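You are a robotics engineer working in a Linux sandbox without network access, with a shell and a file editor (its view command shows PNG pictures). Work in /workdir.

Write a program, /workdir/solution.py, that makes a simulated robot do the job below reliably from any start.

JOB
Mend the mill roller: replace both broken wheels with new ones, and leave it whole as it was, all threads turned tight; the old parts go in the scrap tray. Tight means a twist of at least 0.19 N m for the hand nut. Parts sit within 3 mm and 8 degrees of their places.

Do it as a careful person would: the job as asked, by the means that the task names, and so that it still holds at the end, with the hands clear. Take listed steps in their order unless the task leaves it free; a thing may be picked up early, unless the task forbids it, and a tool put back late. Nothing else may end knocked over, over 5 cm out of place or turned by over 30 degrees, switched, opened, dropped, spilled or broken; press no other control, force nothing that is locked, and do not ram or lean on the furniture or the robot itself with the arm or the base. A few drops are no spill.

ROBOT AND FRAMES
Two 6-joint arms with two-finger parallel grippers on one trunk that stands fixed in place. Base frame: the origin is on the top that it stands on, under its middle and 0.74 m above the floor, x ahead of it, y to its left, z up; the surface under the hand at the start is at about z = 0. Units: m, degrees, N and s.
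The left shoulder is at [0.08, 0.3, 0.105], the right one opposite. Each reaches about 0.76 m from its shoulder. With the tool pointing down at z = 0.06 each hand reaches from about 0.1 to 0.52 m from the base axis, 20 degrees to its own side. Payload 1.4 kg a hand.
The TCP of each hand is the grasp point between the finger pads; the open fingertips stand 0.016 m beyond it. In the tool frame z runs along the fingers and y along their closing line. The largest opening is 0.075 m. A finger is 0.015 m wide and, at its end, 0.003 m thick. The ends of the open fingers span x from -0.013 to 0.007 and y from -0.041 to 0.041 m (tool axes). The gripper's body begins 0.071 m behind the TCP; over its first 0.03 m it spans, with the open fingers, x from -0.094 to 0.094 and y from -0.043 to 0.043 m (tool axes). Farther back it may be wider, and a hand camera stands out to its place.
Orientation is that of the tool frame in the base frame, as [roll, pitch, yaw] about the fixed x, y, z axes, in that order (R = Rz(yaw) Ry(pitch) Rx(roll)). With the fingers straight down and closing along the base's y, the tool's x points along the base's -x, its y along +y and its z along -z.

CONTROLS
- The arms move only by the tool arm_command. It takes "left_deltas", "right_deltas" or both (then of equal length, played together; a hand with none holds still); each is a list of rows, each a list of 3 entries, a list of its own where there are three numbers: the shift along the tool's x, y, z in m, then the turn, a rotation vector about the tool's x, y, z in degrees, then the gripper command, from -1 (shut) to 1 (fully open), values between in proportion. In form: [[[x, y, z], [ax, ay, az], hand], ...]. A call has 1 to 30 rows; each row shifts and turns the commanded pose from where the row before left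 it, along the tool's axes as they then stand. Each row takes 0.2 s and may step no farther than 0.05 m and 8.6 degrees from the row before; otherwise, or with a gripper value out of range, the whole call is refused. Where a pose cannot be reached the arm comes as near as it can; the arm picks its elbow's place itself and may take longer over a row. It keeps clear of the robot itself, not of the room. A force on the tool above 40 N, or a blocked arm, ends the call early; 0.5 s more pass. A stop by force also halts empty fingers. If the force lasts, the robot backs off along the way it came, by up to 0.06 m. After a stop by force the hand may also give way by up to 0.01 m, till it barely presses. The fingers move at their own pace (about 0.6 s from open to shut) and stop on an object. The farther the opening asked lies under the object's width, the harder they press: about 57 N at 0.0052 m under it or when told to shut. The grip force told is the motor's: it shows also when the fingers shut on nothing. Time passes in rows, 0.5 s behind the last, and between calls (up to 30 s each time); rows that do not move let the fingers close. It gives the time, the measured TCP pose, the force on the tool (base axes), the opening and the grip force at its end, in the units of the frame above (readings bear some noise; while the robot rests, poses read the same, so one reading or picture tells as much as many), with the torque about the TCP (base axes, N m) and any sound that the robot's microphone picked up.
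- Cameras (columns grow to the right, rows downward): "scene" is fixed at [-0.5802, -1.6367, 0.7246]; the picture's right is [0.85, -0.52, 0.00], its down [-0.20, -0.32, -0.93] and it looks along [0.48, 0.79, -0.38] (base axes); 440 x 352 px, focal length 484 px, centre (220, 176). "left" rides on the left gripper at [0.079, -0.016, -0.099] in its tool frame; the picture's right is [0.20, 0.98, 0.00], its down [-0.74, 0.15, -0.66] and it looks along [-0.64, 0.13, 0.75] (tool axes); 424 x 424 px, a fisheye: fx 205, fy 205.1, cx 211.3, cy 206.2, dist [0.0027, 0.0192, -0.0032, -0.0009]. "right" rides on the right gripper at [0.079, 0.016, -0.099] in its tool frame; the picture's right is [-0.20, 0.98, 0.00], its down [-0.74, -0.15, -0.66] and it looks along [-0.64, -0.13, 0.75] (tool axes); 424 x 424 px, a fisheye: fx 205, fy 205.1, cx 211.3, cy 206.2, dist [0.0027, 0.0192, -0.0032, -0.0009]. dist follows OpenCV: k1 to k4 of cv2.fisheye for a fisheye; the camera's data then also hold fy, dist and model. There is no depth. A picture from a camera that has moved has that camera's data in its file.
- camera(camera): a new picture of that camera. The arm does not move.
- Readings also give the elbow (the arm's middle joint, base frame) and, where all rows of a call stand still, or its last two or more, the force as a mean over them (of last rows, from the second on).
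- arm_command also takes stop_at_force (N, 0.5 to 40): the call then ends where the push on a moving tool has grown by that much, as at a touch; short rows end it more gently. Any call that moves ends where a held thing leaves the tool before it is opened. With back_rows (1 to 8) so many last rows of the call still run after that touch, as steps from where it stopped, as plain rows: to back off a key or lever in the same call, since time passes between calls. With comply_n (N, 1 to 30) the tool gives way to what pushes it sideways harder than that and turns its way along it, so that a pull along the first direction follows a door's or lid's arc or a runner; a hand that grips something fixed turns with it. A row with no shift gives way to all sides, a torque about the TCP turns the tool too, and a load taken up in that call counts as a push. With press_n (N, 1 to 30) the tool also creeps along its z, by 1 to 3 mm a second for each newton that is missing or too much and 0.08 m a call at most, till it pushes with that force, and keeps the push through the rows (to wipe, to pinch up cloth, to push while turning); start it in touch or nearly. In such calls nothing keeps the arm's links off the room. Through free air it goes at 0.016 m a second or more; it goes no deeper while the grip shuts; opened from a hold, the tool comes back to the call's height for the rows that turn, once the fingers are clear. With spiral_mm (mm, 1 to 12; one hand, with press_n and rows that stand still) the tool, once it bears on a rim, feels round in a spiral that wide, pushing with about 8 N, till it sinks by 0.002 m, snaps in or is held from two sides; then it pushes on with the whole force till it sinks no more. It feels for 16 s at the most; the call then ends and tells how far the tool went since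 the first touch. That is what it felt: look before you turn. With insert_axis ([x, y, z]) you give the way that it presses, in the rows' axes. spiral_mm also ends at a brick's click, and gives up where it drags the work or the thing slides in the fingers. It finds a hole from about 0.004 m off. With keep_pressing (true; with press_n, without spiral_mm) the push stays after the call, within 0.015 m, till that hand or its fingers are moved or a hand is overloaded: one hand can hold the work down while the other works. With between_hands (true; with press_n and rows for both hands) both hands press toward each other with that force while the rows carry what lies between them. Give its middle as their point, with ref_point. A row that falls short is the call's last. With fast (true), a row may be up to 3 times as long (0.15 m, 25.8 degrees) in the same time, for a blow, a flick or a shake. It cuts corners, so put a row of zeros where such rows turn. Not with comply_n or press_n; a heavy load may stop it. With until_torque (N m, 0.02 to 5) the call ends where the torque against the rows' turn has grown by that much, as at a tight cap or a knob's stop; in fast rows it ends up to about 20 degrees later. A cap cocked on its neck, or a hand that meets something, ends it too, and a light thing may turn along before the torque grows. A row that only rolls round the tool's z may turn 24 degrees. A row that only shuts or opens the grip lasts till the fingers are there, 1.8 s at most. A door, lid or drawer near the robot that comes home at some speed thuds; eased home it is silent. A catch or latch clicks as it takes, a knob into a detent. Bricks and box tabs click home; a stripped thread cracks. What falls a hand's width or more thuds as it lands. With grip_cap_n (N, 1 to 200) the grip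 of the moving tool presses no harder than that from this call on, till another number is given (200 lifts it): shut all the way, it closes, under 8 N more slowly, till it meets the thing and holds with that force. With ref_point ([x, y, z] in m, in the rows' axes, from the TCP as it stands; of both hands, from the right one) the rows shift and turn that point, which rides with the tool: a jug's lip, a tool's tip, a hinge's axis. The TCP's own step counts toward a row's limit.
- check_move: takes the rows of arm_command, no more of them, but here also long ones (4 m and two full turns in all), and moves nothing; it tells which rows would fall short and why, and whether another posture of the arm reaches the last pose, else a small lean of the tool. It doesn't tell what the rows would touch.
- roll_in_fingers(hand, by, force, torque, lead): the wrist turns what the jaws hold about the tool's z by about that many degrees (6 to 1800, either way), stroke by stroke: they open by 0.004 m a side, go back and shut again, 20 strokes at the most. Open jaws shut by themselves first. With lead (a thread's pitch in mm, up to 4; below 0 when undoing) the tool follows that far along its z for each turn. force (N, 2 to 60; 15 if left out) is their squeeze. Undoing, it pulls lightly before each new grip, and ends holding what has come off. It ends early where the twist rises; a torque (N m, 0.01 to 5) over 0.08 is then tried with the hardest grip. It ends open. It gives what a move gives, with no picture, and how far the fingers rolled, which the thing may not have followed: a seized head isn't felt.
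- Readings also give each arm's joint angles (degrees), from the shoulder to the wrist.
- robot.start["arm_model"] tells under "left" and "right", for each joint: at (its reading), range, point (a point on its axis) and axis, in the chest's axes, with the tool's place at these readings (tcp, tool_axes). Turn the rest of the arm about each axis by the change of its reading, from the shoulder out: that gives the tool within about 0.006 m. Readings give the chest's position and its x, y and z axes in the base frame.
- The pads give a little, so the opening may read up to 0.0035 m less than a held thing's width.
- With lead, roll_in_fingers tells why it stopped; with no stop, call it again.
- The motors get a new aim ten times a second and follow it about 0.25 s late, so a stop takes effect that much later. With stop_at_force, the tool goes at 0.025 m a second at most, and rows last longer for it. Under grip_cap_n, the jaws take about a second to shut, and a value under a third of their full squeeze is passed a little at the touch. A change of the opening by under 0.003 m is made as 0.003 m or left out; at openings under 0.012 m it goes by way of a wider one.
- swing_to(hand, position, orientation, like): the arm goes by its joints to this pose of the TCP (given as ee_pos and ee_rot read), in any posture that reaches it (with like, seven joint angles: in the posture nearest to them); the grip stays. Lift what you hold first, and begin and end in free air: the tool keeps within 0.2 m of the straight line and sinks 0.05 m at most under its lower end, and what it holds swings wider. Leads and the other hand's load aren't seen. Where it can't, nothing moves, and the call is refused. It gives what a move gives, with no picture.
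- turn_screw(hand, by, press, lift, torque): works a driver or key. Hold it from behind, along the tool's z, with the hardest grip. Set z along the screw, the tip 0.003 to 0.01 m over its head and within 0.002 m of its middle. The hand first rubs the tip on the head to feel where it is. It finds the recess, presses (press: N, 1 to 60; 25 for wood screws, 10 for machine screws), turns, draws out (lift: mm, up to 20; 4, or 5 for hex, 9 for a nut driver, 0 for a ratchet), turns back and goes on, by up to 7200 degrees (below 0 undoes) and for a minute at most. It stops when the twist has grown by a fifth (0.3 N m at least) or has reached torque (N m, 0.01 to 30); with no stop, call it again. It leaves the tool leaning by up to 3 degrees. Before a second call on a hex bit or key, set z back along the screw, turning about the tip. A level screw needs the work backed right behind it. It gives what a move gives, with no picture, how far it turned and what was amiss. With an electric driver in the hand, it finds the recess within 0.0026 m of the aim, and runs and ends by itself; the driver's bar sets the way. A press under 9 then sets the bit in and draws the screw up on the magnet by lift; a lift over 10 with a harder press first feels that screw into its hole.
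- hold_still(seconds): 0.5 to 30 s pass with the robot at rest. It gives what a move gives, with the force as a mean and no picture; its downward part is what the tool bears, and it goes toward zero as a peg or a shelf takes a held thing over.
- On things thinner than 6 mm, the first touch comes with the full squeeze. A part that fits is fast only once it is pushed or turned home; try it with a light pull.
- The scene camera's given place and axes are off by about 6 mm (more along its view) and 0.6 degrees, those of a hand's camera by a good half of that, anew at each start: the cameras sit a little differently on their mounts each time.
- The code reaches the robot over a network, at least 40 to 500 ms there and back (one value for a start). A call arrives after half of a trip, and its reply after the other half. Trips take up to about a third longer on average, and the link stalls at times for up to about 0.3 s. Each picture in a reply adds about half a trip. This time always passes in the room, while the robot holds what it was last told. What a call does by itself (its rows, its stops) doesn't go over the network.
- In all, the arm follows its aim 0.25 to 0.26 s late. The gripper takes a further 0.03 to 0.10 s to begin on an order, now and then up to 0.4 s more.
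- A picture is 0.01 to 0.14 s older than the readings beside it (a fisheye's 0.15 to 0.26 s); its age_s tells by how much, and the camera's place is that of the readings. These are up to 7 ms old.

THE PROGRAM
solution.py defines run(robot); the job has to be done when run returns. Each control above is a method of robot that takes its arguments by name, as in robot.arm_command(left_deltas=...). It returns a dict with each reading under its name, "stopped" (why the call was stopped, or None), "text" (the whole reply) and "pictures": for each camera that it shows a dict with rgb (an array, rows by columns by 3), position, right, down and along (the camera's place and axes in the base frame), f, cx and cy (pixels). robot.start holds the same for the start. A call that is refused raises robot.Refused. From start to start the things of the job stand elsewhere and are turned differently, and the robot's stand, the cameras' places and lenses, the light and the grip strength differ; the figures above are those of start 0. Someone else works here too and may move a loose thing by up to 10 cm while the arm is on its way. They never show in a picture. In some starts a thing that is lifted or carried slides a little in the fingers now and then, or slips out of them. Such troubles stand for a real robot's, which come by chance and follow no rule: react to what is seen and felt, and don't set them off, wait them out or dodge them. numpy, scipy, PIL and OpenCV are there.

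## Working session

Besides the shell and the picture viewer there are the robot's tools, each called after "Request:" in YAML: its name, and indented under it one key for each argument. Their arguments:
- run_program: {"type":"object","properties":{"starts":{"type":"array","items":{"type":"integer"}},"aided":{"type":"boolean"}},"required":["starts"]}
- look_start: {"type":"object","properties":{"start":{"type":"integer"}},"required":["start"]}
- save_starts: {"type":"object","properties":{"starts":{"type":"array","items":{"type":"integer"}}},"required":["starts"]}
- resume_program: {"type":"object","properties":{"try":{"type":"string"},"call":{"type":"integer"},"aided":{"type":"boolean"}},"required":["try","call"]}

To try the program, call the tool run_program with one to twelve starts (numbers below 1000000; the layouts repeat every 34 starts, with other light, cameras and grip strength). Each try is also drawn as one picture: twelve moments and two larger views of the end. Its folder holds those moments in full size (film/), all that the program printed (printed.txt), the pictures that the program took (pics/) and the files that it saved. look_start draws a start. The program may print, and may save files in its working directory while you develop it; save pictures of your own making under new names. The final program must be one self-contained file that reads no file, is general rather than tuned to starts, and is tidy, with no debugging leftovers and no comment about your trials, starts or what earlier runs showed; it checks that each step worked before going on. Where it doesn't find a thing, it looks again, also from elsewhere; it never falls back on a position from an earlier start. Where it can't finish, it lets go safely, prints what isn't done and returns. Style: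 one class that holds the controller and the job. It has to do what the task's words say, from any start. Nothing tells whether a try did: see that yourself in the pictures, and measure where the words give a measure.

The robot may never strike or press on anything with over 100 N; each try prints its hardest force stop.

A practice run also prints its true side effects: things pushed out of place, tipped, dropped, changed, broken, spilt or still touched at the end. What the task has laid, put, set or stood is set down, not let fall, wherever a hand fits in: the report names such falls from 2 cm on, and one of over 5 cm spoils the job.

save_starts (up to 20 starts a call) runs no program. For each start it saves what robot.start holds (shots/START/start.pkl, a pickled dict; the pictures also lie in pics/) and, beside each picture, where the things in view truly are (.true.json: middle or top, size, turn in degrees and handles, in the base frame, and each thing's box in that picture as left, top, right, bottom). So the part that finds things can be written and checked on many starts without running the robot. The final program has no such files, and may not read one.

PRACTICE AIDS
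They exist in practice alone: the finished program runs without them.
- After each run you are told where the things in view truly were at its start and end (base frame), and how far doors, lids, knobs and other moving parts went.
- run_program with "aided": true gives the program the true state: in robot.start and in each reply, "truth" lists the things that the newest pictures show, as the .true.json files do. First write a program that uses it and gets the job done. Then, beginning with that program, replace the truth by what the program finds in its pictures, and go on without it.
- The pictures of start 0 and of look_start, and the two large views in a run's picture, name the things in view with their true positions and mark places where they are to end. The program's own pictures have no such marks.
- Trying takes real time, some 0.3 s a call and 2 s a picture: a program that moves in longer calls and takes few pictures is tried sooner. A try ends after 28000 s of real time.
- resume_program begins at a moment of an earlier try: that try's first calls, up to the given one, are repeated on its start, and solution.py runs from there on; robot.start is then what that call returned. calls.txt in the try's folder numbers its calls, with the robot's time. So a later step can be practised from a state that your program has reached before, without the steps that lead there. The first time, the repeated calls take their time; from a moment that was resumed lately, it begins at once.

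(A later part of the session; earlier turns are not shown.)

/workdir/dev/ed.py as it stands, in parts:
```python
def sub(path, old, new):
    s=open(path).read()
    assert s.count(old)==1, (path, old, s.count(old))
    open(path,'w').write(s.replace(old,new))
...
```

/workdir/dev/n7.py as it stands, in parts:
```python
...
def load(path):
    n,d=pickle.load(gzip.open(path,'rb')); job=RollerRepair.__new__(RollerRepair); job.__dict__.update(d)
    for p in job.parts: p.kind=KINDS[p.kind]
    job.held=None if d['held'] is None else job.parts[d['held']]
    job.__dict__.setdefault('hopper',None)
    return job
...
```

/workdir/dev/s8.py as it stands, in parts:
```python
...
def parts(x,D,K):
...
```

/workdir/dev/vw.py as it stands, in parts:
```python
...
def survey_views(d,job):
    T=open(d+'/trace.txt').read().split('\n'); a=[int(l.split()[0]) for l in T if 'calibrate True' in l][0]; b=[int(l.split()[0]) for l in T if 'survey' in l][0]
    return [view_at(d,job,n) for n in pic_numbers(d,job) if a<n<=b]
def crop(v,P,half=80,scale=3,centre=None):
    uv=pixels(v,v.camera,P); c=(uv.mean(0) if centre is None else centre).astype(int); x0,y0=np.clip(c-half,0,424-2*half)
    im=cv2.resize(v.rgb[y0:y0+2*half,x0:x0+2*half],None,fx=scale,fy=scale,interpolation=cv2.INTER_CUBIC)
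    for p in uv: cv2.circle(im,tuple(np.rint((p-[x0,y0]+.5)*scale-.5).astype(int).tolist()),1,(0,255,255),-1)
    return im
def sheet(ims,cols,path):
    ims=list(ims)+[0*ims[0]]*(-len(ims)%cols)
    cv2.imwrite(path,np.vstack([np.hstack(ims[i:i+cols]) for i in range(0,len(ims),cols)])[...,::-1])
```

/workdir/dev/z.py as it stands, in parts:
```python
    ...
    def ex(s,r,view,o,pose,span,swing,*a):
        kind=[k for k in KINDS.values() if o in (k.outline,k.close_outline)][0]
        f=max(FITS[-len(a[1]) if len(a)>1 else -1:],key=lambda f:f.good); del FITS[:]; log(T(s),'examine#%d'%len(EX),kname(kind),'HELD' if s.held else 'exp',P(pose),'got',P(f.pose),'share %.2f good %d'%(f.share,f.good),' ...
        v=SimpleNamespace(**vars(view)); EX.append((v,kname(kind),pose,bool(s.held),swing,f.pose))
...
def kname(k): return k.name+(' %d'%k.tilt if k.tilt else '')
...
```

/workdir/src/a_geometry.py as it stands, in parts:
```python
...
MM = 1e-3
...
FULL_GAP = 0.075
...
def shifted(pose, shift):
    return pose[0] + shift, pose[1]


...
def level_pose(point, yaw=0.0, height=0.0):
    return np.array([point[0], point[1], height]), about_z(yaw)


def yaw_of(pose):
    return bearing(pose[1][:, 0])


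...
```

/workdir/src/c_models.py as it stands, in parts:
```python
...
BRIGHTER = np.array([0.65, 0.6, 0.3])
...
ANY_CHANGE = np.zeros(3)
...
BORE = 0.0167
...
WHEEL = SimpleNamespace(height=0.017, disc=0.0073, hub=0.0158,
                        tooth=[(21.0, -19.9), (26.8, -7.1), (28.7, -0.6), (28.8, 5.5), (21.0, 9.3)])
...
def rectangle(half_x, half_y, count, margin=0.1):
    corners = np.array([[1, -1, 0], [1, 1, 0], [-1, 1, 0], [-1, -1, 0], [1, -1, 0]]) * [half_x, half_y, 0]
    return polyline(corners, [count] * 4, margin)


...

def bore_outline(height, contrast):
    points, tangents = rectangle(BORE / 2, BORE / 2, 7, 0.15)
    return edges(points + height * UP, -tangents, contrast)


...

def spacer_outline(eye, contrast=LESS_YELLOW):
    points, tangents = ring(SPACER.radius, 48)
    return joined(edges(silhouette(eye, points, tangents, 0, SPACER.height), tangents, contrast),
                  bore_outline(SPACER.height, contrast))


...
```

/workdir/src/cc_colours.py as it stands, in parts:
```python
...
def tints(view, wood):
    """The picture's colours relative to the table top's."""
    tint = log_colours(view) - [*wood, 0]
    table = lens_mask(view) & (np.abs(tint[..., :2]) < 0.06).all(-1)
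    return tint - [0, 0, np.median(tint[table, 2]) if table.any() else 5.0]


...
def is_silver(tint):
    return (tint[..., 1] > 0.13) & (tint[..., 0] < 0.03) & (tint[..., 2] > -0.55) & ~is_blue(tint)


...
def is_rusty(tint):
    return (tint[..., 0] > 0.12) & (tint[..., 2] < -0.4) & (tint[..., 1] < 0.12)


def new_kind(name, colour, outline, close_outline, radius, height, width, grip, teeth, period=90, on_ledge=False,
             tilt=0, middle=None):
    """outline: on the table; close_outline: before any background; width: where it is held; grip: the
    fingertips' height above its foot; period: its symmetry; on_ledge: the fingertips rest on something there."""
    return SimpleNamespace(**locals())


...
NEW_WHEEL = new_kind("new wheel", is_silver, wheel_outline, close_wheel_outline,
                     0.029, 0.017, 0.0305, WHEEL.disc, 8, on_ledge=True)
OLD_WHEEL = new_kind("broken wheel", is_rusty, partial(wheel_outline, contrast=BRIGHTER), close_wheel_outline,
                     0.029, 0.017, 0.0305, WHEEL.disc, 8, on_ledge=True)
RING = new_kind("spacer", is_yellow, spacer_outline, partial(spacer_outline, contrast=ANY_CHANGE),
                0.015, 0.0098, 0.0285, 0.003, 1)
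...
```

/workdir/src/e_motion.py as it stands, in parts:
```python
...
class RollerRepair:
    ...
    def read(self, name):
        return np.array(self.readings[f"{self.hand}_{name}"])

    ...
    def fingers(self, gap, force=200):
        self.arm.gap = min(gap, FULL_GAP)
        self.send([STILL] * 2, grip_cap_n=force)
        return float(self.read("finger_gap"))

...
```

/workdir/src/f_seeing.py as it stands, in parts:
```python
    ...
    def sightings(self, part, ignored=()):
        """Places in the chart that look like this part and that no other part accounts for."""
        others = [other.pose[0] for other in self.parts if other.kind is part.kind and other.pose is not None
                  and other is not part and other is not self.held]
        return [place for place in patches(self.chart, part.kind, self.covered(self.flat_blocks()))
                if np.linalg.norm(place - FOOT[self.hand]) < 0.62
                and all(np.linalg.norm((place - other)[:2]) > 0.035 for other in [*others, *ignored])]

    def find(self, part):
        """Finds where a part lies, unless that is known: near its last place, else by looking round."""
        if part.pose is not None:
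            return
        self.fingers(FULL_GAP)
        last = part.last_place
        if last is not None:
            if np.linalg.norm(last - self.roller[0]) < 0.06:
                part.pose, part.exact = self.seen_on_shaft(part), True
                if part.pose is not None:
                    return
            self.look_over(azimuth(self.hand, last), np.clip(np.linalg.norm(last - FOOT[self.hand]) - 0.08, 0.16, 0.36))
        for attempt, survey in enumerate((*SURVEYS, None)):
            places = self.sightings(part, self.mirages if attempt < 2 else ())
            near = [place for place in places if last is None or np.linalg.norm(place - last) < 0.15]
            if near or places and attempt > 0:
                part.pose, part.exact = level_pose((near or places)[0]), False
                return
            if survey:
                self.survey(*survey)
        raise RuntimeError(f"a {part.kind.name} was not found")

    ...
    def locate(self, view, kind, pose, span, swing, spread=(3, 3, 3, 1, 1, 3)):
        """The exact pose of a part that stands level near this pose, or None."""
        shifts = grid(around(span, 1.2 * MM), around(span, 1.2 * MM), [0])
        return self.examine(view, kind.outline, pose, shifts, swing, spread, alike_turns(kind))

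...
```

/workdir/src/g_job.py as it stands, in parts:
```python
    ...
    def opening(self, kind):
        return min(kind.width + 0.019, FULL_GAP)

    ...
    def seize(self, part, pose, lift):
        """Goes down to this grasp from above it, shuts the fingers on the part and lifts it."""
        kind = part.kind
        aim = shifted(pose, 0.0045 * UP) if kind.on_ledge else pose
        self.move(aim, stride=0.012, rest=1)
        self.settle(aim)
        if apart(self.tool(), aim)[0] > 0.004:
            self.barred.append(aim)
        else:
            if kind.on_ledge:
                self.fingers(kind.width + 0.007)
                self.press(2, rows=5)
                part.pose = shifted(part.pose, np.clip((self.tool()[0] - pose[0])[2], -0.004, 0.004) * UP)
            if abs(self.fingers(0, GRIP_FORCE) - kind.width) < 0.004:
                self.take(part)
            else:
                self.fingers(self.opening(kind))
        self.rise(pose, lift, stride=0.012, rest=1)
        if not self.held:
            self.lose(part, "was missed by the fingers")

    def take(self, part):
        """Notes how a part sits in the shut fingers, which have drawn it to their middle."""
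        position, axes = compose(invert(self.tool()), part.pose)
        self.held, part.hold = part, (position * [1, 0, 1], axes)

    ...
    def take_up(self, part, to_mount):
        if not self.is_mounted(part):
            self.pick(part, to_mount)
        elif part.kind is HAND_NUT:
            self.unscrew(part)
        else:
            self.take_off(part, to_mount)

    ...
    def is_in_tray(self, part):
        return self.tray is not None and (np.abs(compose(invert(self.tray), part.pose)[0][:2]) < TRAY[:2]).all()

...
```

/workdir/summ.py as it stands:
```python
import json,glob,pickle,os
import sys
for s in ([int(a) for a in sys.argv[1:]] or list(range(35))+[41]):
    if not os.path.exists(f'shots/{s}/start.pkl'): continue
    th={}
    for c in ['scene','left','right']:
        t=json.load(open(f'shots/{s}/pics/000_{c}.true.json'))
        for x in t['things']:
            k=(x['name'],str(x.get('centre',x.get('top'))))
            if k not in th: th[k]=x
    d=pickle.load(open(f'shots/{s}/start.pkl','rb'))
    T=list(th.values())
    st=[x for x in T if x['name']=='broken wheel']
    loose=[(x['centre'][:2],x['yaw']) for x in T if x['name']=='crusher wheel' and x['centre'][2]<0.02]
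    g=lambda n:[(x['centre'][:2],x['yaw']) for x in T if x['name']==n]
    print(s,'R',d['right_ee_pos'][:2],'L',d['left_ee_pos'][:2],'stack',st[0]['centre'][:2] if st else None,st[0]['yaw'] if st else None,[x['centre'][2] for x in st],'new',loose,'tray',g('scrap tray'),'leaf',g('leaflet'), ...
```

```bash
cd /workdir && cat mk.sh dev/z.py dev/z1.py dev/r1.py dev/n7.py dev/vw.py dev/ed.py dev/tr.sh; cat dev/harness.py | head -60; ls runs | tail -20; ls runs/031_start362 | head -50
```

```text
#!/bin/bash
cd /workdir; cat src/*.py dev/harness.py "$@" > solution.py; python3 -m py_compile solution.py
import traceback, functools
def instrument():
    C=RollerRepair
    def wrap_(name,after):
        f=getattr(C,name)
        @functools.wraps(f)
        def g(self,*a,**k):
            r=f(self,*a,**k); after(self,r,*a,**k); return r
        setattr(C,name,g)
    def T(s): return '%4d %4.0fs'%(s.robot.n,s.readings.get('time_s',0))
    def P(p): return '(%.1f %.1f %.1f|%.1f t%.1f)'%(*(p[0]/MM),yaw_of(p),tilt_of(p)) if p is not None else None
    def log(*a): print(*a,file=LOG,flush=True)
    def ex(s,r,view,o,pose,span,swing,*a):
        kind=[k for k in KINDS.values() if o in (k.outline,k.close_outline)][0]
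        f=max(FITS[-len(a[1]) if len(a)>1 else -1:],key=lambda f:f.good); del FITS[:]; log(T(s),'examine#%d'%len(EX),kname(kind),'HELD' if s.held else 'exp',P(pose),'got',P(f.pose),'share %.2f good %d'%(f.share,f.good),'' if r is not None else 'REJECT')
        v=SimpleNamespace(**vars(view)); EX.append((v,kname(kind),pose,bool(s.held),swing,f.pose))
    wrap_('examine',ex)
    wrap_('calibrate',lambda s,r,*a:log(T(s),'calibrate',r,s.hand,P(s.roller),s.arm.error.round(1)))
    wrap_('seen_on_shaft',lambda s,r,p:log(T(s),'on shaft',p.kind.name,P(r)))
    wrap_('survey',lambda s,r,*a:log(T(s),'survey tray',P(s.tray)))
    f2=C.find
    def find(s,p):
        was=p.pose; f2(s,p)
        if was is None: log(T(s),'find',p.kind.name,P(p.pose))
    C.find=find
    wrap_('best_grasp',lambda s,r,p,m:log(T(s),'grasp',p.kind.name,'roll %.0f lean %d'%(wrap(r[0]-azimuth(s.hand,p.pose[0])),r[1])))
    wrap_('nut_range',lambda s,r:log(T(s),'nut range',r[0],np.array(r[1:])-azimuth(s.hand,s.roller[0])))
    wrap_('take',lambda s,r,p:log(T(s),'take gap %.1f'%(s.read('finger_gap')/MM),'at',P(p.pose),'hold',p.hold[0]/MM))
    wrap_('press',lambda s,r,*a,**k:log(T(s),'press',a,{x:y for x,y in k.items() if x!='poses'},P(compose(s.tool(),s.held.hold)) if s.held else '',s.read('force')))
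    f1=C.lose
    def lose(s,p,how):
        if s.held: log(T(s),'SLIP',s.held.kind.name,P(compose(s.tool(),s.held.hold)))
        f1(s,p,how)
    C.lose=lose
    wrap_('turn_nut',lambda s,r,n,a,**k:log(T(s),'turn %.0f'%a,P(n.pose),'T %.2f'%s.read('ft_torque')[2],s.read('force'),(r or '')[28:60]))
    wrap_('nut_is_free',lambda s,r:r and log(T(s),'nut free'))
    f0=C.send
    def send(s,*a,**k):
        r=f0(s,*a,**k)
        if r and 'torque' not in r: log(T(s),'STOP',r[:110],P(s.tool()))
        for key in s.readings:
            if 'out of reach' in key: log(T(s),'OOR',str(s.readings[key])[:120],P(s.tool()))
        snd=[l[:100] for l in s.readings['text'].split('\n') if any(w in l for w in('sound','heard','thud','click','crack'))]
        if snd: log(T(s),snd)
        return r
    C.send=send
    for n in ('remove','mount'):
        def mk(n):
            f=getattr(C,n)
            def g(s,p):
                i=[q is p for q in s.parts].index(True); log(T(s),'==',n,p.kind.name,i); save(s,'%s%d_%d'%(n,i,s.robot.n))
                try: return f(s,p)
                except InterruptedError as e: log(T(s),'TROUBLE',e); raise
            setattr(C,n,g)
        mk(n)
def kname(k): return k.name+(' %d'%k.tilt if k.tilt else '')
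KINDS={kname(k):k for k in (NEW_WHEEL,OLD_WHEEL,RING,DRIVE_GEAR,HAND_NUT,*RESTING_NUTS[1:])}
def save(s,name):
    import copy
    d={k:v for k,v in s.__dict__.items() if k not in('robot','last_fit','readings')}
    ps=[SimpleNamespace(**{**vars(p),'kind':kname(p.kind)}) for p in s.parts]
    d['held']=[p is s.held for p in s.parts].index(True) if s.held else None; d['parts']=ps
    if s.chart is not None: d['chart']=SimpleNamespace(**{k:(v.astype(np.float32) if v.dtype==float else v) for k,v in vars(s.chart).items()})
    import gzip
    pickle.dump((s.robot.n,d),gzip.open(f'ck_{name}.pkz','wb',1))
def revive(robot,path):
    import gzip
    n,d=pickle.load(gzip.open(path,'rb')); job=RollerRepair.__new__(RollerRepair); job.__dict__.update(d)
    for p in job.parts: p.kind=KINDS[p.kind]
    job.held=None if d['held'] is None else job.parts[d['held']]
    job.robot=Logged(robot,n); job.readings=robot.start; job.__dict__.setdefault('hopper',None)
    return job
def finish(job):
    save(job,'end'); pickle.dump(EX,open('ex.pkl','wb'))
    pickle.dump([{k:v for k,v in d.items() if k not in('pictures',)} for d in job.robot.log],open('log.pkl','wb'))
FITS=[]
_fp=fit_pose
def fit_pose(*a,**k):
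    FITS.append(_fp(*a,**k)); return FITS[-1]
EX=[]; LOG=open('trace.txt','w')
instrument()
def run(robot):
    job=RollerRepair(Logged(robot))
    try: job.mend()
    except Exception: print(traceback.format_exc()[-600:])
    finally: finish(job)
def run(robot):
    job=revive(robot,CK)
    try:
        part=job.parts[PART]
        print(job.persist(partial(job.mount,part)), job.persist(job.withdraw))
    except Exception: print(traceback.format_exc()[-900:])
    finally: finish(job)
import sys,gzip
exec(open('/workdir/dev/off.py').read().split("if __name__")[0])
def kname(k): return k.name+(' %d'%k.tilt if k.tilt else '')
KINDS={kname(k):k for k in (NEW_WHEEL,OLD_WHEEL,RING,DRIVE_GEAR,HAND_NUT,*RESTING_NUTS[1:])}
def load(path):
    n,d=pickle.load(gzip.open(path,'rb')); job=RollerRepair.__new__(RollerRepair); job.__dict__.update(d)
    for p in job.parts: p.kind=KINDS[p.kind]
    job.held=None if d['held'] is None else job.parts[d['held']]
    job.__dict__.setdefault('hopper',None)
    return job
def terms(self,pose,blocks,gap):
    q = motor_angles(self.hand, pose, self.arm.error)
    margin = joint_margin(q)
    if q is None: return None
    shoulder, elbow, wrist, read = arm_chain(self.hand, q)
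    centres = read[0] + SELF_SPHERES[:, :3] * [1, INWARD[self.hand], 1] @ read[1].T
    own = (np.linalg.norm(centres - np.linspace(shoulder, elbow, 14)[:, None], axis=-1) - SELF_SPHERES[:, 3]).min()
    return q,margin,own/MM,self.risk(pose,blocks,gap)
if __name__=='__main__':
  job=load('/workdir/runs/024_start41/ck_remove0_42.pkz')
  az=azimuth(job.hand,job.roller[0]); print(az,np.linalg.norm(job.roller[0]-FOOT[job.hand]))
  blocks=job.blocks([job.roller])
  for lean in (0,10,15,20,25,30,35,40):
    print('lean',lean)
    for roll in range(-90,91,15):
        g=grasp(HAND_NUT,level_pose(job.roller[0],az+roll,NUT_SEAT),az+roll,lean)
        t=[terms(job,shifted(g,r*UP),blocks,NUT_OPENING) for r in (0,0.018)]
        print('  ',roll,*[('q %s m %.0f own %.0f risk %.1f'%x if x else None) for x in t])
exec(open('/workdir/dev/hd.py').read().split("\nif __name__")[0])
def view_at(d,job,n,gap=0.075):
    f=pic_files(d,job)[n]; p=json.load(open(f+'.json'))
    v=SimpleNamespace(hand=job.hand,q=joint_angles(job.hand,compose(camera_pose(p),invert(job.arm.mount))),mount=job.arm.mount,gap=gap,
      rgb=cv2.imread(f+'.png')[...,::-1].copy(),dist=np.array(p['dist']),centre=np.array([p['cx'],p['cy']]),focal=np.array([p['f'],p['fy']]),n=n)
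    v.camera,v.usable=true_camera(v,job.arm.error),open_mask(v,job.arm.error); return v
import functools
@functools.cache
def _pf(d,hand):
    L=pickle.load(open(d+'/log.pkl','rb')); ns=[e['n'] for e in L[1:] if e['call'][0]=='camera' and e['call'][1]['camera']==hand]
    fs=sorted(glob.glob(f'{d}/pics/*_{hand}.png'),key=lambda f:int(f.split('/')[-1].split('_')[0]))[1:]
    return {n:f[:-4] for n,f in zip(ns,fs)}
def pic_files(d,job): return _pf(d,job.hand)
def pic_numbers(d,job): return list(pic_files(d,job))
def survey_views(d,job):
    T=open(d+'/trace.txt').read().split('\n'); a=[int(l.split()[0]) for l in T if 'calibrate True' in l][0]; b=[int(l.split()[0]) for l in T if 'survey' in l][0]
    return [view_at(d,job,n) for n in pic_numbers(d,job) if a<n<=b]
def crop(v,P,half=80,scale=3,centre=None):
    uv=pixels(v,v.camera,P); c=(uv.mean(0) if centre is None else centre).astype(int); x0,y0=np.clip(c-half,0,424-2*half)
    im=cv2.resize(v.rgb[y0:y0+2*half,x0:x0+2*half],None,fx=scale,fy=scale,interpolation=cv2.INTER_CUBIC)
    for p in uv: cv2.circle(im,tuple(np.rint((p-[x0,y0]+.5)*scale-.5).astype(int).tolist()),1,(0,255,255),-1)
    return im
def sheet(ims,cols,path):
    ims=list(ims)+[0*ims[0]]*(-len(ims)%cols)
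    cv2.imwrite(path,np.vstack([np.hstack(ims[i:i+cols]) for i in range(0,len(ims),cols)])[...,::-1])
def sub(path, old, new):
    s=open(path).read()
    assert s.count(old)==1, (path, old, s.count(old))
    open(path,'w').write(s.replace(old,new))
def between(path, a, b, new):
    s=open(path).read(); i=s.index(a); j=s.index(b,i) if b else len(s)
    open(path,'w').write(s[:i]+new+s[j:])
#!/bin/bash
# compact trace: run start [width]
cut -c1-${3:-170} /workdir/runs/$1_start$2/trace.txt | grep -v " turn \| grasp " | awk '!(/examine.*hand nut exp/ && /1[45][0-9]\.[0-9]\|/ && !/REJECT/)'


# ---- dev harness
import pickle, os, time
np.set_printoptions(precision=2, suppress=True, linewidth=170)


class Logged:
    def __init__(s, robot, n=0):
        s.r, s.start, s.Refused, s.n, s.log = robot, robot.start, robot.Refused, n, [dict(robot.start)]

    def __getattr__(s, name):
        def f(**k):
            r = getattr(s.r, name)(**k)
            s.n += 1
            d = dict(r); d['call'] = (name, k); d['n'] = s.n
            s.log.append(d)
            return r
        return f


def things(d):
    T = d['truth']
    return T['things'] if isinstance(T, dict) else T


def checkpoint(job, name):
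    d = {k: v for k, v in job.__dict__.items() if k != 'robot'}
    pickle.dump((job.robot.n, d), open(f'ck_{name}.pkl', 'wb'))
    print('ck', name, job.robot.n)


def restore(robot, path):
    n, d = pickle.load(open(path, 'rb'))
    job = RollerRepair.__new__(RollerRepair)
    job.__dict__.update(d)
    job.robot = Logged(robot, n)
    job.robot.log[0] = dict(job.readings)
    return job


def dump(job, **extra):
    pickle.dump(job.robot.log, open('log.pkl', 'wb'))
    pickle.dump(extra, open('extra.pkl', 'wb'))
    checkpoint(job, 'end')


def tell(job, tag=''):
    p, R = job.tool()
    print(tag, 'p', p / MM, 'F', job.read('force'), 'T', job.read('ft_torque'), 'gap %.1f' % (job.read('finger_gap') / MM),
          'g', job.read('grasp_force'), job.readings['stopped'] or '', job.readings.get('sound', '') or '')


def tilt_of(pose):
    return math.degrees(math.acos(np.clip(pose[1][2, 2], -1, 1)))
026_start58
026_start60
026_start61
026_start66
027_start46
028_start46
029_start46
030_start46
031_start342
031_start343
031_start347
031_start351
031_start353
031_start356
031_start358
031_start359
031_start360
031_start362
031_start365
031_start371
calls.txt
ck_end.pkz
ck_mount0_446.pkz
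ck_mount1_424.pkz
ck_mount2_400.pkz
ck_mount4_351.pkz
ck_mount6_325.pkz
ck_mount7_375.pkz
ck_remove0_44.pkz
ck_remove1_202.pkz
ck_remove2_217.pkz
ck_remove3_234.pkz
ck_remove3_246.pkz
ck_remove3_252.pkz
ck_remove3_271.pkz
ck_remove3_277.pkz
ck_remove4_292.pkz
ck_remove5_307.pkz
ex.pkl
film
film.png
log.pkl
pics
printed.txt
solution.py
trace.txt
```

```bash
cd /workdir && dev/tr.sh 031 362 200 | sed -n 1,200p | grep -n "" | sed -n 20,75p; cat dev/hd.py dev/off.py /tmp/v1.py; cat /tmp/ck.py
```

```text
20: 246  408s TROUBLE the broken wheel slipped out of the fingers
21: 246  408s == remove broken wheel 3
22: 249  412s find broken wheel (235.2 -388.9 0.0|0.0 t0.0)
23: 252  416s examine#20 broken wheel exp (232.2 -392.2 0.0|0.0 t0.0) got (229.9 -395.5 4.0|43.6 t0.4) share 0.34 good 35 REJECT
24: 252  416s TROUBLE the broken wheel is not where it was
25: 252  416s == remove broken wheel 3
26: 267  435s survey tray (198.8 -492.7 0.0|90.0 t0.0)
27: 267  435s find broken wheel (181.2 -581.8 0.0|0.0 t0.0)
28: 271  445s examine#21 broken wheel exp (181.2 -581.8 0.0|0.0 t0.0) got (172.2 -581.8 -1.4|-14.6 t0.2) share 0.24 good 26 REJECT
29: 271  445s TROUBLE the broken wheel is not where it was
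30: 271  445s == remove broken wheel 3
31: 274  450s find broken wheel (243.5 -573.9 0.0|0.0 t0.0)
32: 277  454s examine#22 broken wheel exp (235.2 -580.2 0.0|0.0 t0.0) got (244.1 -582.1 3.3|9.3 t0.3) share 0.20 good 21 REJECT
33: 277  454s TROUBLE the broken wheel is not where it was
34: 277  454s == remove broken wheel 3
35: 292  471s survey tray (200.8 -492.8 0.0|90.0 t0.0)
36: 292  471s find broken wheel (162.0 -423.7 0.0|0.0 t0.0)
37: 292  471s == remove spacer 4
38: 300  486s take gap 28.5 at (228.4 -192.0 96.5|90.8 t0.0) hold [ 1.59  0.   20.77]
39: 305  496s press (4,) {} (405.9 -139.0 -2.8|69.8 t0.4) [-0.8  0.4  1.8]
40: 307  498s == remove broken wheel 5
41: 316  512s press (2,) {'rows': 5}  [0.  1.2 2.2]
42: 317  514s take gap 30.5 at (228.4 -192.0 83.1|90.8 t0.0) hold [ 3.06 -0.   24.32]
43: 323  526s press (4,) {} (200.7 -528.3 9.0|-13.6 t0.1) [-1.9  2.1  4.5]
44: 325  528s == mount new wheel 6
45: 328  537s examine#23 new wheel exp (317.2 -108.5 0.0|0.0 t0.0) got (322.3 -107.1 -3.2|6.3 t0.9) share 0.93 good 98 
46: 330  539s examine#24 new wheel exp (322.3 -107.1 -3.2|6.3 t0.0) got (322.0 -107.1 -2.1|6.3 t0.9) share 0.88 good 87 
47: 336  546s press (2,) {'rows': 5}  [1.1 1.7 1.6]
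48: 337  548s take gap 30.5 at (322.0 -107.1 0.7|6.3 t0.0) hold [ 3.7  -0.   23.75]
49: 340  554s examine#25 new wheel HELD (226.9 -194.2 170.8|1.3 t0.4) got (228.7 -194.2 167.7|0.4 t1.5) share 0.85 good 99 
50: 342  555s examine#26 new wheel HELD (229.0 -192.0 170.0|0.7 t0.3) got (228.9 -191.6 169.6|0.7 t0.3) share 0.82 good 96 
51: 347  562s press (6,) {'rows': 10} (228.7 -191.9 141.3|0.9 t0.3) [1.6 0.1 1.7]
52: 349  566s press (6,) {} (228.5 -192.1 79.0|1.1 t0.5) [ 1.6 -0.3  7.5]
53: 351  569s == mount spacer 4
54: 354  574s examine#27 spacer exp (405.9 -139.0 0.0|69.8 t0.0) got (406.6 -139.0 -4.1|69.7 t0.6) share 0.92 good 70 
55: 356  576s examine#28 spacer exp (406.6 -139.0 -4.1|69.7 t0.0) got (407.2 -139.1 -4.0|70.4 t0.6) share 0.99 good 75 
56: 361  582s take gap 28.5 at (407.2 -139.1 -4.0|70.4 t0.0) hold [ 1.85  0.   20.2 ]
57: 364  587s examine#29 spacer HELD (227.3 -194.1 173.3|90.5 t0.3) got (226.5 -194.7 175.2|89.4 t1.4) share 0.97 good 57 
58: 371  596s press (6,) {'rows': 10} (228.6 -191.7 139.2|90.9 t0.1) [2.6 0.4 1.5]
59: 373  600s press (6,) {} (228.8 -193.1 95.0|90.7 t0.4) [-1.3 -0.2  9.1]
60: 375  603s == mount new wheel 7
61: 378  608s examine#30 new wheel exp (93.0 -78.3 0.0|0.0 t0.0) got (93.4 -74.2 -2.5|-40.5 t1.3) share 0.90 good 92 
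62: 380  610s examine#31 new wheel exp (93.4 -74.2 -2.5|-40.5 t0.0) got (92.4 -75.1 -0.7|-41.0 t0.1) share 0.85 good 83 
63: 386  617s press (2,) {'rows': 5}  [0.  0.2 0.3]
64: 387  618s take gap 30.7 at (92.4 -75.1 1.9|-41.0 t0.0) hold [ 2.15 -0.   24.84]
65: 390  624s examine#32 new wheel HELD (227.8 -192.2 170.7|-88.8 t0.2) got (228.3 -191.7 168.1|-88.3 t0.6) share 0.86 good 95 
66: 396  632s press (6,) {'rows': 10} (229.5 -192.3 139.5|-89.2 t0.1) [1.5 1.2 0.9]
67: 398  636s press (6,) {} (228.7 -192.0 108.3|-89.0 t0.1) [0.9 0.  7.4]
68: 400  639s == mount spacer 2
69: 403  644s examine#33 spacer exp (305.4 -7.7 0.0|110.0 t0.0) got (305.3 -6.9 -4.8|111.7 t0.7) share 1.00 good 76 
70: 405  645s examine#34 spacer exp (305.3 -6.9 -4.8|111.7 t0.0) got (304.7 -6.4 -4.5|110.4 t0.8) share 0.96 good 73 
71: 410  652s take gap 28.5 at (304.7 -6.4 -4.5|110.4 t0.0) hold [ 1.69  0.   20.31]
72: 413  657s examine#35 spacer HELD (227.6 -193.7 170.1|90.7 t0.1) got (228.8 -193.3 170.7|87.8 t0.6) share 0.97 good 58 
73: 420  666s press (6,) {'rows': 10} (228.5 -192.3 141.4|90.7 t0.2) [ 0.7 -0.6  1. ]
74: 422  669s press (6,) {} (227.7 -191.8 121.5|90.8 t0.4) [ 1.1 -0.4  8.7]
75: 424  672s == mount gear 1
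import sys,re,subprocess,ast
exec(open('/workdir/dev/n7.py').read().split("\nif __name__")[0])
def hopper_of(job):
    # true hopper in the arm's calibrated frame (shifted with the roller)
    if job.hand=='left': return None
    r=job.roller[0]; return level_pose((r[0]+0.275,r[1]+0.44),-82)
def dist(P,H):
    L=(P-H[0])@H[1]; half=0.075+(0.132-0.075)*np.clip(L[:,2]/0.143,0,1)
    a=np.hypot(np.maximum(abs(L[:,0])-half,0),np.maximum(abs(L[:,1])-half,0)); b=np.maximum(L[:,2]-0.143,0)
    rim=np.hypot(np.hypot(np.maximum(abs(L[:,0])-.132,0),np.maximum(abs(L[:,1])-.132,0)),L[:,2]-0.143)
    return np.minimum(np.hypot(a*0.93,b),rim)
if __name__=='__main__':
 for d in sorted(glob.glob('/workdir/runs/02[46]_start*')):
    job=load(d+'/ck_end.pkz'); H=hopper_of(job)
    if H is None: continue
    L=pickle.load(open(d+'/log.pkl','rb')); best=(1,0)
    for e in L[35:]:
        if 'right_ee_pos' not in e: continue
        job.readings=e; t=job.tool(); S=np.array([*BODY_SPHERES,*FINGER_SPHERES+[0,.025,0,0],*(FINGER_SPHERES+[0,.025,0,0])*[1,-1,1,1]])
        best=min(best,((dist(t[0]+S[:,:3]@t[1].T,H)-S[:,3]).min(),e['n']))
    print(d[-12:],'%.0f mm at call %d'%(best[0]/MM,best[1]))
import glob,pickle,sys,json,time
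exec(''.join(open(_f).read() for _f in sorted(glob.glob('/workdir/src/*.py'))))
np.set_printoptions(precision=1,suppress=True,linewidth=170)


def tilt_of(pose):
    return math.degrees(math.acos(np.clip(pose[1][2, 2], -1, 1)))
def mk(n):
    S=pickle.load(open(f'/workdir/shots/{n}/start.pkl','rb')); job=RollerRepair(SimpleNamespace(start=S))
    return job,None
def setup(job,stack,tray):
    job.roller=stack; job.tray=tray
    job.hand=min(HANDS,key=lambda h:np.linalg.norm(stack[0]-FOOT[h])); job.chart=new_chart(FOOT[job.hand]); job.chart.open=np.ones(job.chart.seen.shape)
if __name__=='__main__':
  import subprocess,re,ast
  for line in subprocess.run(['python3','/workdir/summ.py',*sys.argv[1:]],capture_output=True,text=True).stdout.strip().split('\n'):
    n=int(line.split()[0]); m=re.search(r'stack (\[.*?\]) (\S+) .* new (\[.*\]) tray (\[.*?\)\]) leaf',line)
    if not m: continue
    job,_=mk(n); tr=ast.literal_eval(m[4])[0]; setup(job,level_pose(ast.literal_eval(m[1]),float(m[2])),level_pose(*tr))
    job.parts=[new_part(NEW_WHEEL,s,level_pose(p,y)) for (p,y),s in zip(ast.literal_eval(m[3]),(0.08,0.08))]
    out=[]
    for p in job.parts:
        try:
            h,l=job.best_grasp(p,True); g=grasp(p.kind,p.pose,h,l); s=job.strain(g,job.blocks([p]),job.opening(p.kind),LIFT)
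            ms=job.mountings(p,compose(invert(g),p.pose))[0][0]
            out.append('r%.2f roll %4.0f lean %3d s %5.1f m %6.1f'%(np.linalg.norm(p.pose[0]-FOOT[job.hand]),wrap(h-azimuth(job.hand,p.pose[0])),l,s,ms))
        except RuntimeError as e: out.append(str(e))
    print(n,' | '.join(out),flush=True)
exec(open('/workdir/dev/vw.py').read())
import sys
EX=pickle.load(open(sys.argv[1]+'/ex.pkl','rb'))
ims=[]
for v,k,pose,held,sw,got in [EX[int(i)] for i in sys.argv[2:]]:
    o=KINDS[k].outline
    P=o(compose(invert(got),v.camera)[0]).points@got[1].T+got[0]
    ims.append(crop(v,P,45,4))
sheet(ims,4,'/workdir/pics/ex.png')
CK='/workdir/runs/029_start46/ck_mount0_468.pkz'; PART=0
```

```bash
cd /workdir && python3 /tmp/v1.py runs/031_start362 20 21 22 23
```

```text
(no output)
```

View /workdir/pics/ex.png

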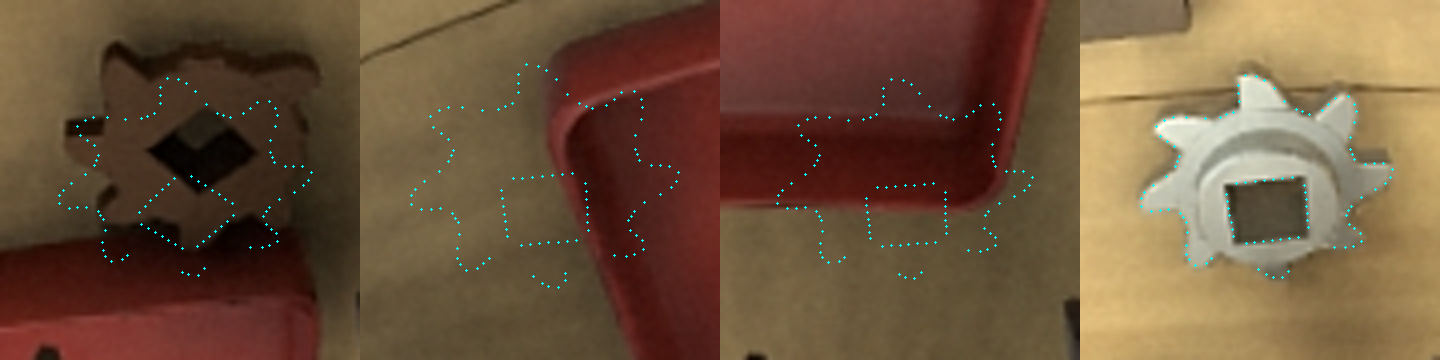

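```bash
cd /workdir && python3 - <<'E'
exec(open('dev/ed.py').read())
sub('src/cc_colours.py',"return (tint[..., 0] > 0.12) & (tint[..., 2] < -0.4) & (tint[..., 1] < 0.12)",
    "return (tint[..., 0] > 0.12) & (tint[..., 0] < 0.35) & (tint[..., 2] < -0.4) & (tint[..., 1] < 0.12)")
sub('src/c_models.py','''def bore_outline(height, contrast):
    points, tangents = rectangle(BORE / 2, BORE / 2, 7, 0.15)
''','''def bore_outline(height, contrast, samples=7):
    points, tangents = rectangle(BORE / 2, BORE / 2, samples, 0.15)
''')
sub('src/c_models.py','''def spacer_outline(''','''def broken_wheel_outline(eye):
    """Some of its teeth are missing, but its bore looks the same whichever side is up."""
    return bore_outline(WHEEL.height, ANY_CHANGE, 10)


def spacer_outline(''')
sub('src/cc_colours.py','''             tilt=0, middle=None):
    """outline: on the table; close_outline: before any background; width: where it is held; grip: the
    fingertips' height above its foot; period: its symmetry; on_ledge: the fingertips rest on something there."""''',
'''             slack=0.004, tilt=0, middle=None):
    """outline: on the table; close_outline: before any background; width: where it is held, give or take slack;
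    grip: the fingertips' height above its foot; period: its symmetry; on_ledge: they rest on something there."""''')
sub('src/cc_colours.py','''OLD_WHEEL = new_kind("broken wheel", is_rusty, partial(wheel_outline, contrast=BRIGHTER), close_wheel_outline,
                     0.029, 0.017, 0.0305, WHEEL.disc, 8, on_ledge=True)
''','''OLD_WHEEL = new_kind("broken wheel", is_rusty, broken_wheel_outline, close_wheel_outline,
                     0.029, 0.017, 0.0305, WHEEL.disc, 8, on_ledge=True)
FALLEN_WHEEL = new_kind("broken wheel", is_rusty, broken_wheel_outline, close_wheel_outline,
                        0.029, 0.017, 0.049, 0.0, 1, on_ledge=True, slack=0.011)
''')
sub('src/f_seeing.py','''        others = [other.pose[0] for other in self.parts if other.kind is part.kind and other.pose is not None
                  and other is not part and other is not self.held]''',
'''        others = [other.pose[0] for other in self.parts if other.kind.colour is part.kind.colour
                  and other.pose is not None and other is not part and other is not self.held]''')
sub('src/f_seeing.py','''                part.pose, part.exact = level_pose((near or places)[0]), False
''','''                part.pose, part.exact = level_pose((near or places)[0]), False
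                part.kind = FALLEN_WHEEL if part.kind is OLD_WHEEL else part.kind
''')
sub('src/g_job.py',"return min(kind.width + 0.019, FULL_GAP)","return min(kind.width + kind.slack + 0.015, FULL_GAP)")
sub('src/g_job.py',"self.fingers(kind.width + 0.007)","self.fingers(kind.width + kind.slack + 0.003)")
sub('src/g_job.py',"- kind.width) < 0.004:","- kind.width) < kind.slack:")
sub('src/g_job.py','''        if not self.held:
            self.find(part)
            if part.kind is OLD_WHEEL and self.is_in_tray(part):
                return True
            self.take_up(part, False)
        (self.scrap if part.kind is OLD_WHEEL else self.park)()
''','''        broken = part.kind.colour is is_rusty
        if not self.held:
            self.find(part)
            if broken and self.is_in_tray(part):
                return True
            self.take_up(part, False)
        (self.scrap if broken else self.park)()
''')
for f in ('dev/z.py','dev/n7.py'):
    sub(f,"def kname(k): return k.name+(' %d'%k.tilt if k.tilt else '')","def kname(k): return k.name+(' %d'%k.tilt if k.tilt else '')+(' F' if k is FALLEN_WHEEL else '')")
    sub(f,"(NEW_WHEEL,OLD_WHEEL,RING","(NEW_WHEEL,OLD_WHEEL,FALLEN_WHEEL,RING")
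E
cat > /tmp/b1.py <<'E'
exec(open('/workdir/dev/vw.py').read())
d='/workdir/runs/031_start362'
EX=pickle.load(open(d+'/ex.pkl','rb')); job=load(d+'/ck_remove3_252.pkz')
v,k,pose,held,sw,got=EX[20]
ims=[]
for off in ([0,0],[6,0],[-6,0],[0,6],[0,-6],[8,8],[-8,-8],[3,10]):
    p=job.locate(v,FALLEN_WHEEL,shifted(pose,MM*np.r_[off,0]),0.01,45)
    print(off,None if p is None else (p[0]/MM,yaw_of(p)))
    if p is not None:
        P=FALLEN_WHEEL.outline(None).points@p[1].T+p[0]; ims.append(crop(v,P,45,4))
sheet(ims,4,'/workdir/pics/ex.png')
for ck in ('252','271','277'):
    job=load(d+f'/ck_remove3_{ck}.pkz'); print(ck,job.sightings(job.parts[3]))
E
python3 /tmp/b1.py
```

```text
[0, 0] (array([ 235.2, -381.8,    0.7]), -52.58756619216414)
[6, 0] (array([ 235.1, -381.9,    0.5]), 35.42098061963374)
[-6, 0] None
[0, 6] (array([ 235.2, -381.9,    0.5]), -52.589436705795)
[0, -6] (array([ 235.1, -382.1,    0.2]), 35.887167894286044)
[8, 8] (array([ 235.2, -381.8,    0.6]), -52.591959519319886)
[-8, -8] None
[3, 10] (array([ 235.2, -381.8,    0.6]), -52.590586940175484)
252 [array([ 0.2, -0.4,  0. ], dtype=float32)]
271 [array([ 0.2, -0.4,  0. ], dtype=float32)]
277 [array([ 0.2, -0.4,  0. ], dtype=float32)]
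```

View /workdir/pics/ex.png

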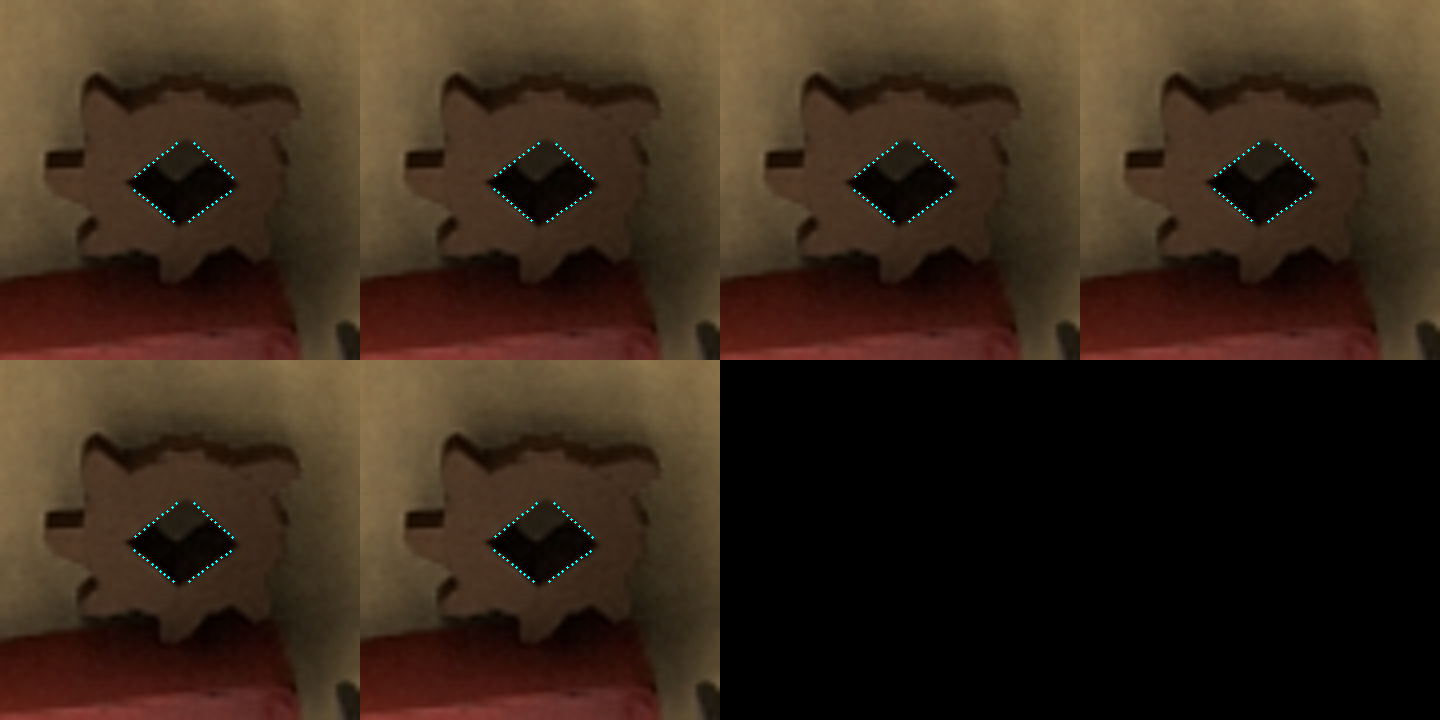

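```bash
cd /workdir && cat > /tmp/b1.py <<'E'
exec(open('/workdir/dev/vw.py').read())
d='/workdir/runs/031_start362'
EX=pickle.load(open(d+'/ex.pkl','rb'))
for ck in ('252','271','277'):
    job=load(d+f'/ck_remove3_{ck}.pkz'); print(ck,[p/MM for p in job.sightings(job.parts[3])])
v,k,pose,held,sw,got=EX[20]
for off in ([0,0],[6,0],[-6,0],[0,6],[0,-4],[8,8],[-8,-4],[3,10]):
    t=time.time();p=job.locate(v,FALLEN_WHEEL,shifted(pose,MM*np.r_[off,0]),0.015,45)
    print(off,None if p is None else (p[0]/MM,yaw_of(p)),time.time()-t)
E
python3 /tmp/b1.py
cat > /tmp/c1.py <<'E'
exec(open('/workdir/dev/vw.py').read())
d='/workdir/runs/031_start359'
job=load(d+'/ck_end.pkz'); V=survey_views(d,job)
ims=[]
for v in V:
    t=tints(v,job.wood); m=is_silver(t)&v.usable
    im=v.rgb.copy(); im[m]=(255,0,255); ims+= [v.rgb,im]
    print(v.n, v.rgb.reshape(-1,3).max(0), [(v.rgb[...,c][v.usable]>=250).mean().round(2) for c in range(3)], np.percentile(v.rgb[m],[10,50,90],axis=0).tolist() if m.any() else None)
sheet(ims,4,'/workdir/pics/ex.png')
print(job.wood)
E
python3 /tmp/c1.py
```

```text
252 [array([ 232.2, -384.7,   10.2], dtype=float32)]
271 [array([ 237.1, -369.1,   10.2], dtype=float32)]
277 [array([ 240.8, -369.1,   10.2], dtype=float32)]
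[0, 0] (array([ 235.2, -381.8,    0.7]), -52.58756619216414) 0.17028307914733887
[6, 0] (array([ 235. , -381.7,    0.7]), 34.36921796981659) 0.1722731590270996
[-6, 0] (array([ 235. , -381.8,    0.6]), 34.36962955337069) 0.16716623306274414
[0, 6] (array([ 235.2, -381.9,    0.5]), -52.589436705795) 0.1643531322479248
[0, -4] (array([ 235.2, -381.8,    0.6]), -52.58911475139255) 0.1640157699584961
[8, 8] (array([ 235.2, -381.8,    0.6]), -52.591959519319886) 0.16415047645568848
[-8, -4] (array([ 235. , -381.7,    0.7]), 33.19557400693088) 0.16283202171325684
[3, 10] (array([ 235.2, -381.8,    0.6]), -52.590586940175484) 0.17222142219543457
32 [255 255 255] [np.float64(0.57), np.float64(0.15), np.float64(0.0)] [[132.0, 122.0, 117.0], [247.0, 197.0, 154.0], [255.0, 241.0, 193.0]]
34 [255 255 255] [np.float64(0.42), np.float64(0.07), np.float64(0.0)] [[128.0, 117.0, 99.0], [181.0, 158.0, 138.0], [255.0, 255.0, 204.0]]
36 [255 255 255] [np.float64(0.56), np.float64(0.27), np.float64(0.04)] [[164.0, 135.0, 106.0], [253.0, 253.0, 200.0], [255.0, 255.0, 251.0]]
38 [255 255 255] [np.float64(0.21), np.float64(0.03), np.float64(0.03)] [[136.0, 112.0, 92.0], [237.0, 216.0, 189.0], [255.0, 248.0, 217.0]]
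40 [255 255 255] [np.float64(0.14), np.float64(0.13), np.float64(0.13)] [[143.0, 127.0, 105.0], [230.0, 208.0, 182.0], [255.0, 255.0, 255.0]]
42 [255 255 255] [np.float64(0.28), np.float64(0.28), np.float64(0.28)] [[151.0, 136.0, 116.0], [253.0, 253.0, 253.0], [255.0, 255.0, 255.0]]
[ 0.2 -0.4]
```

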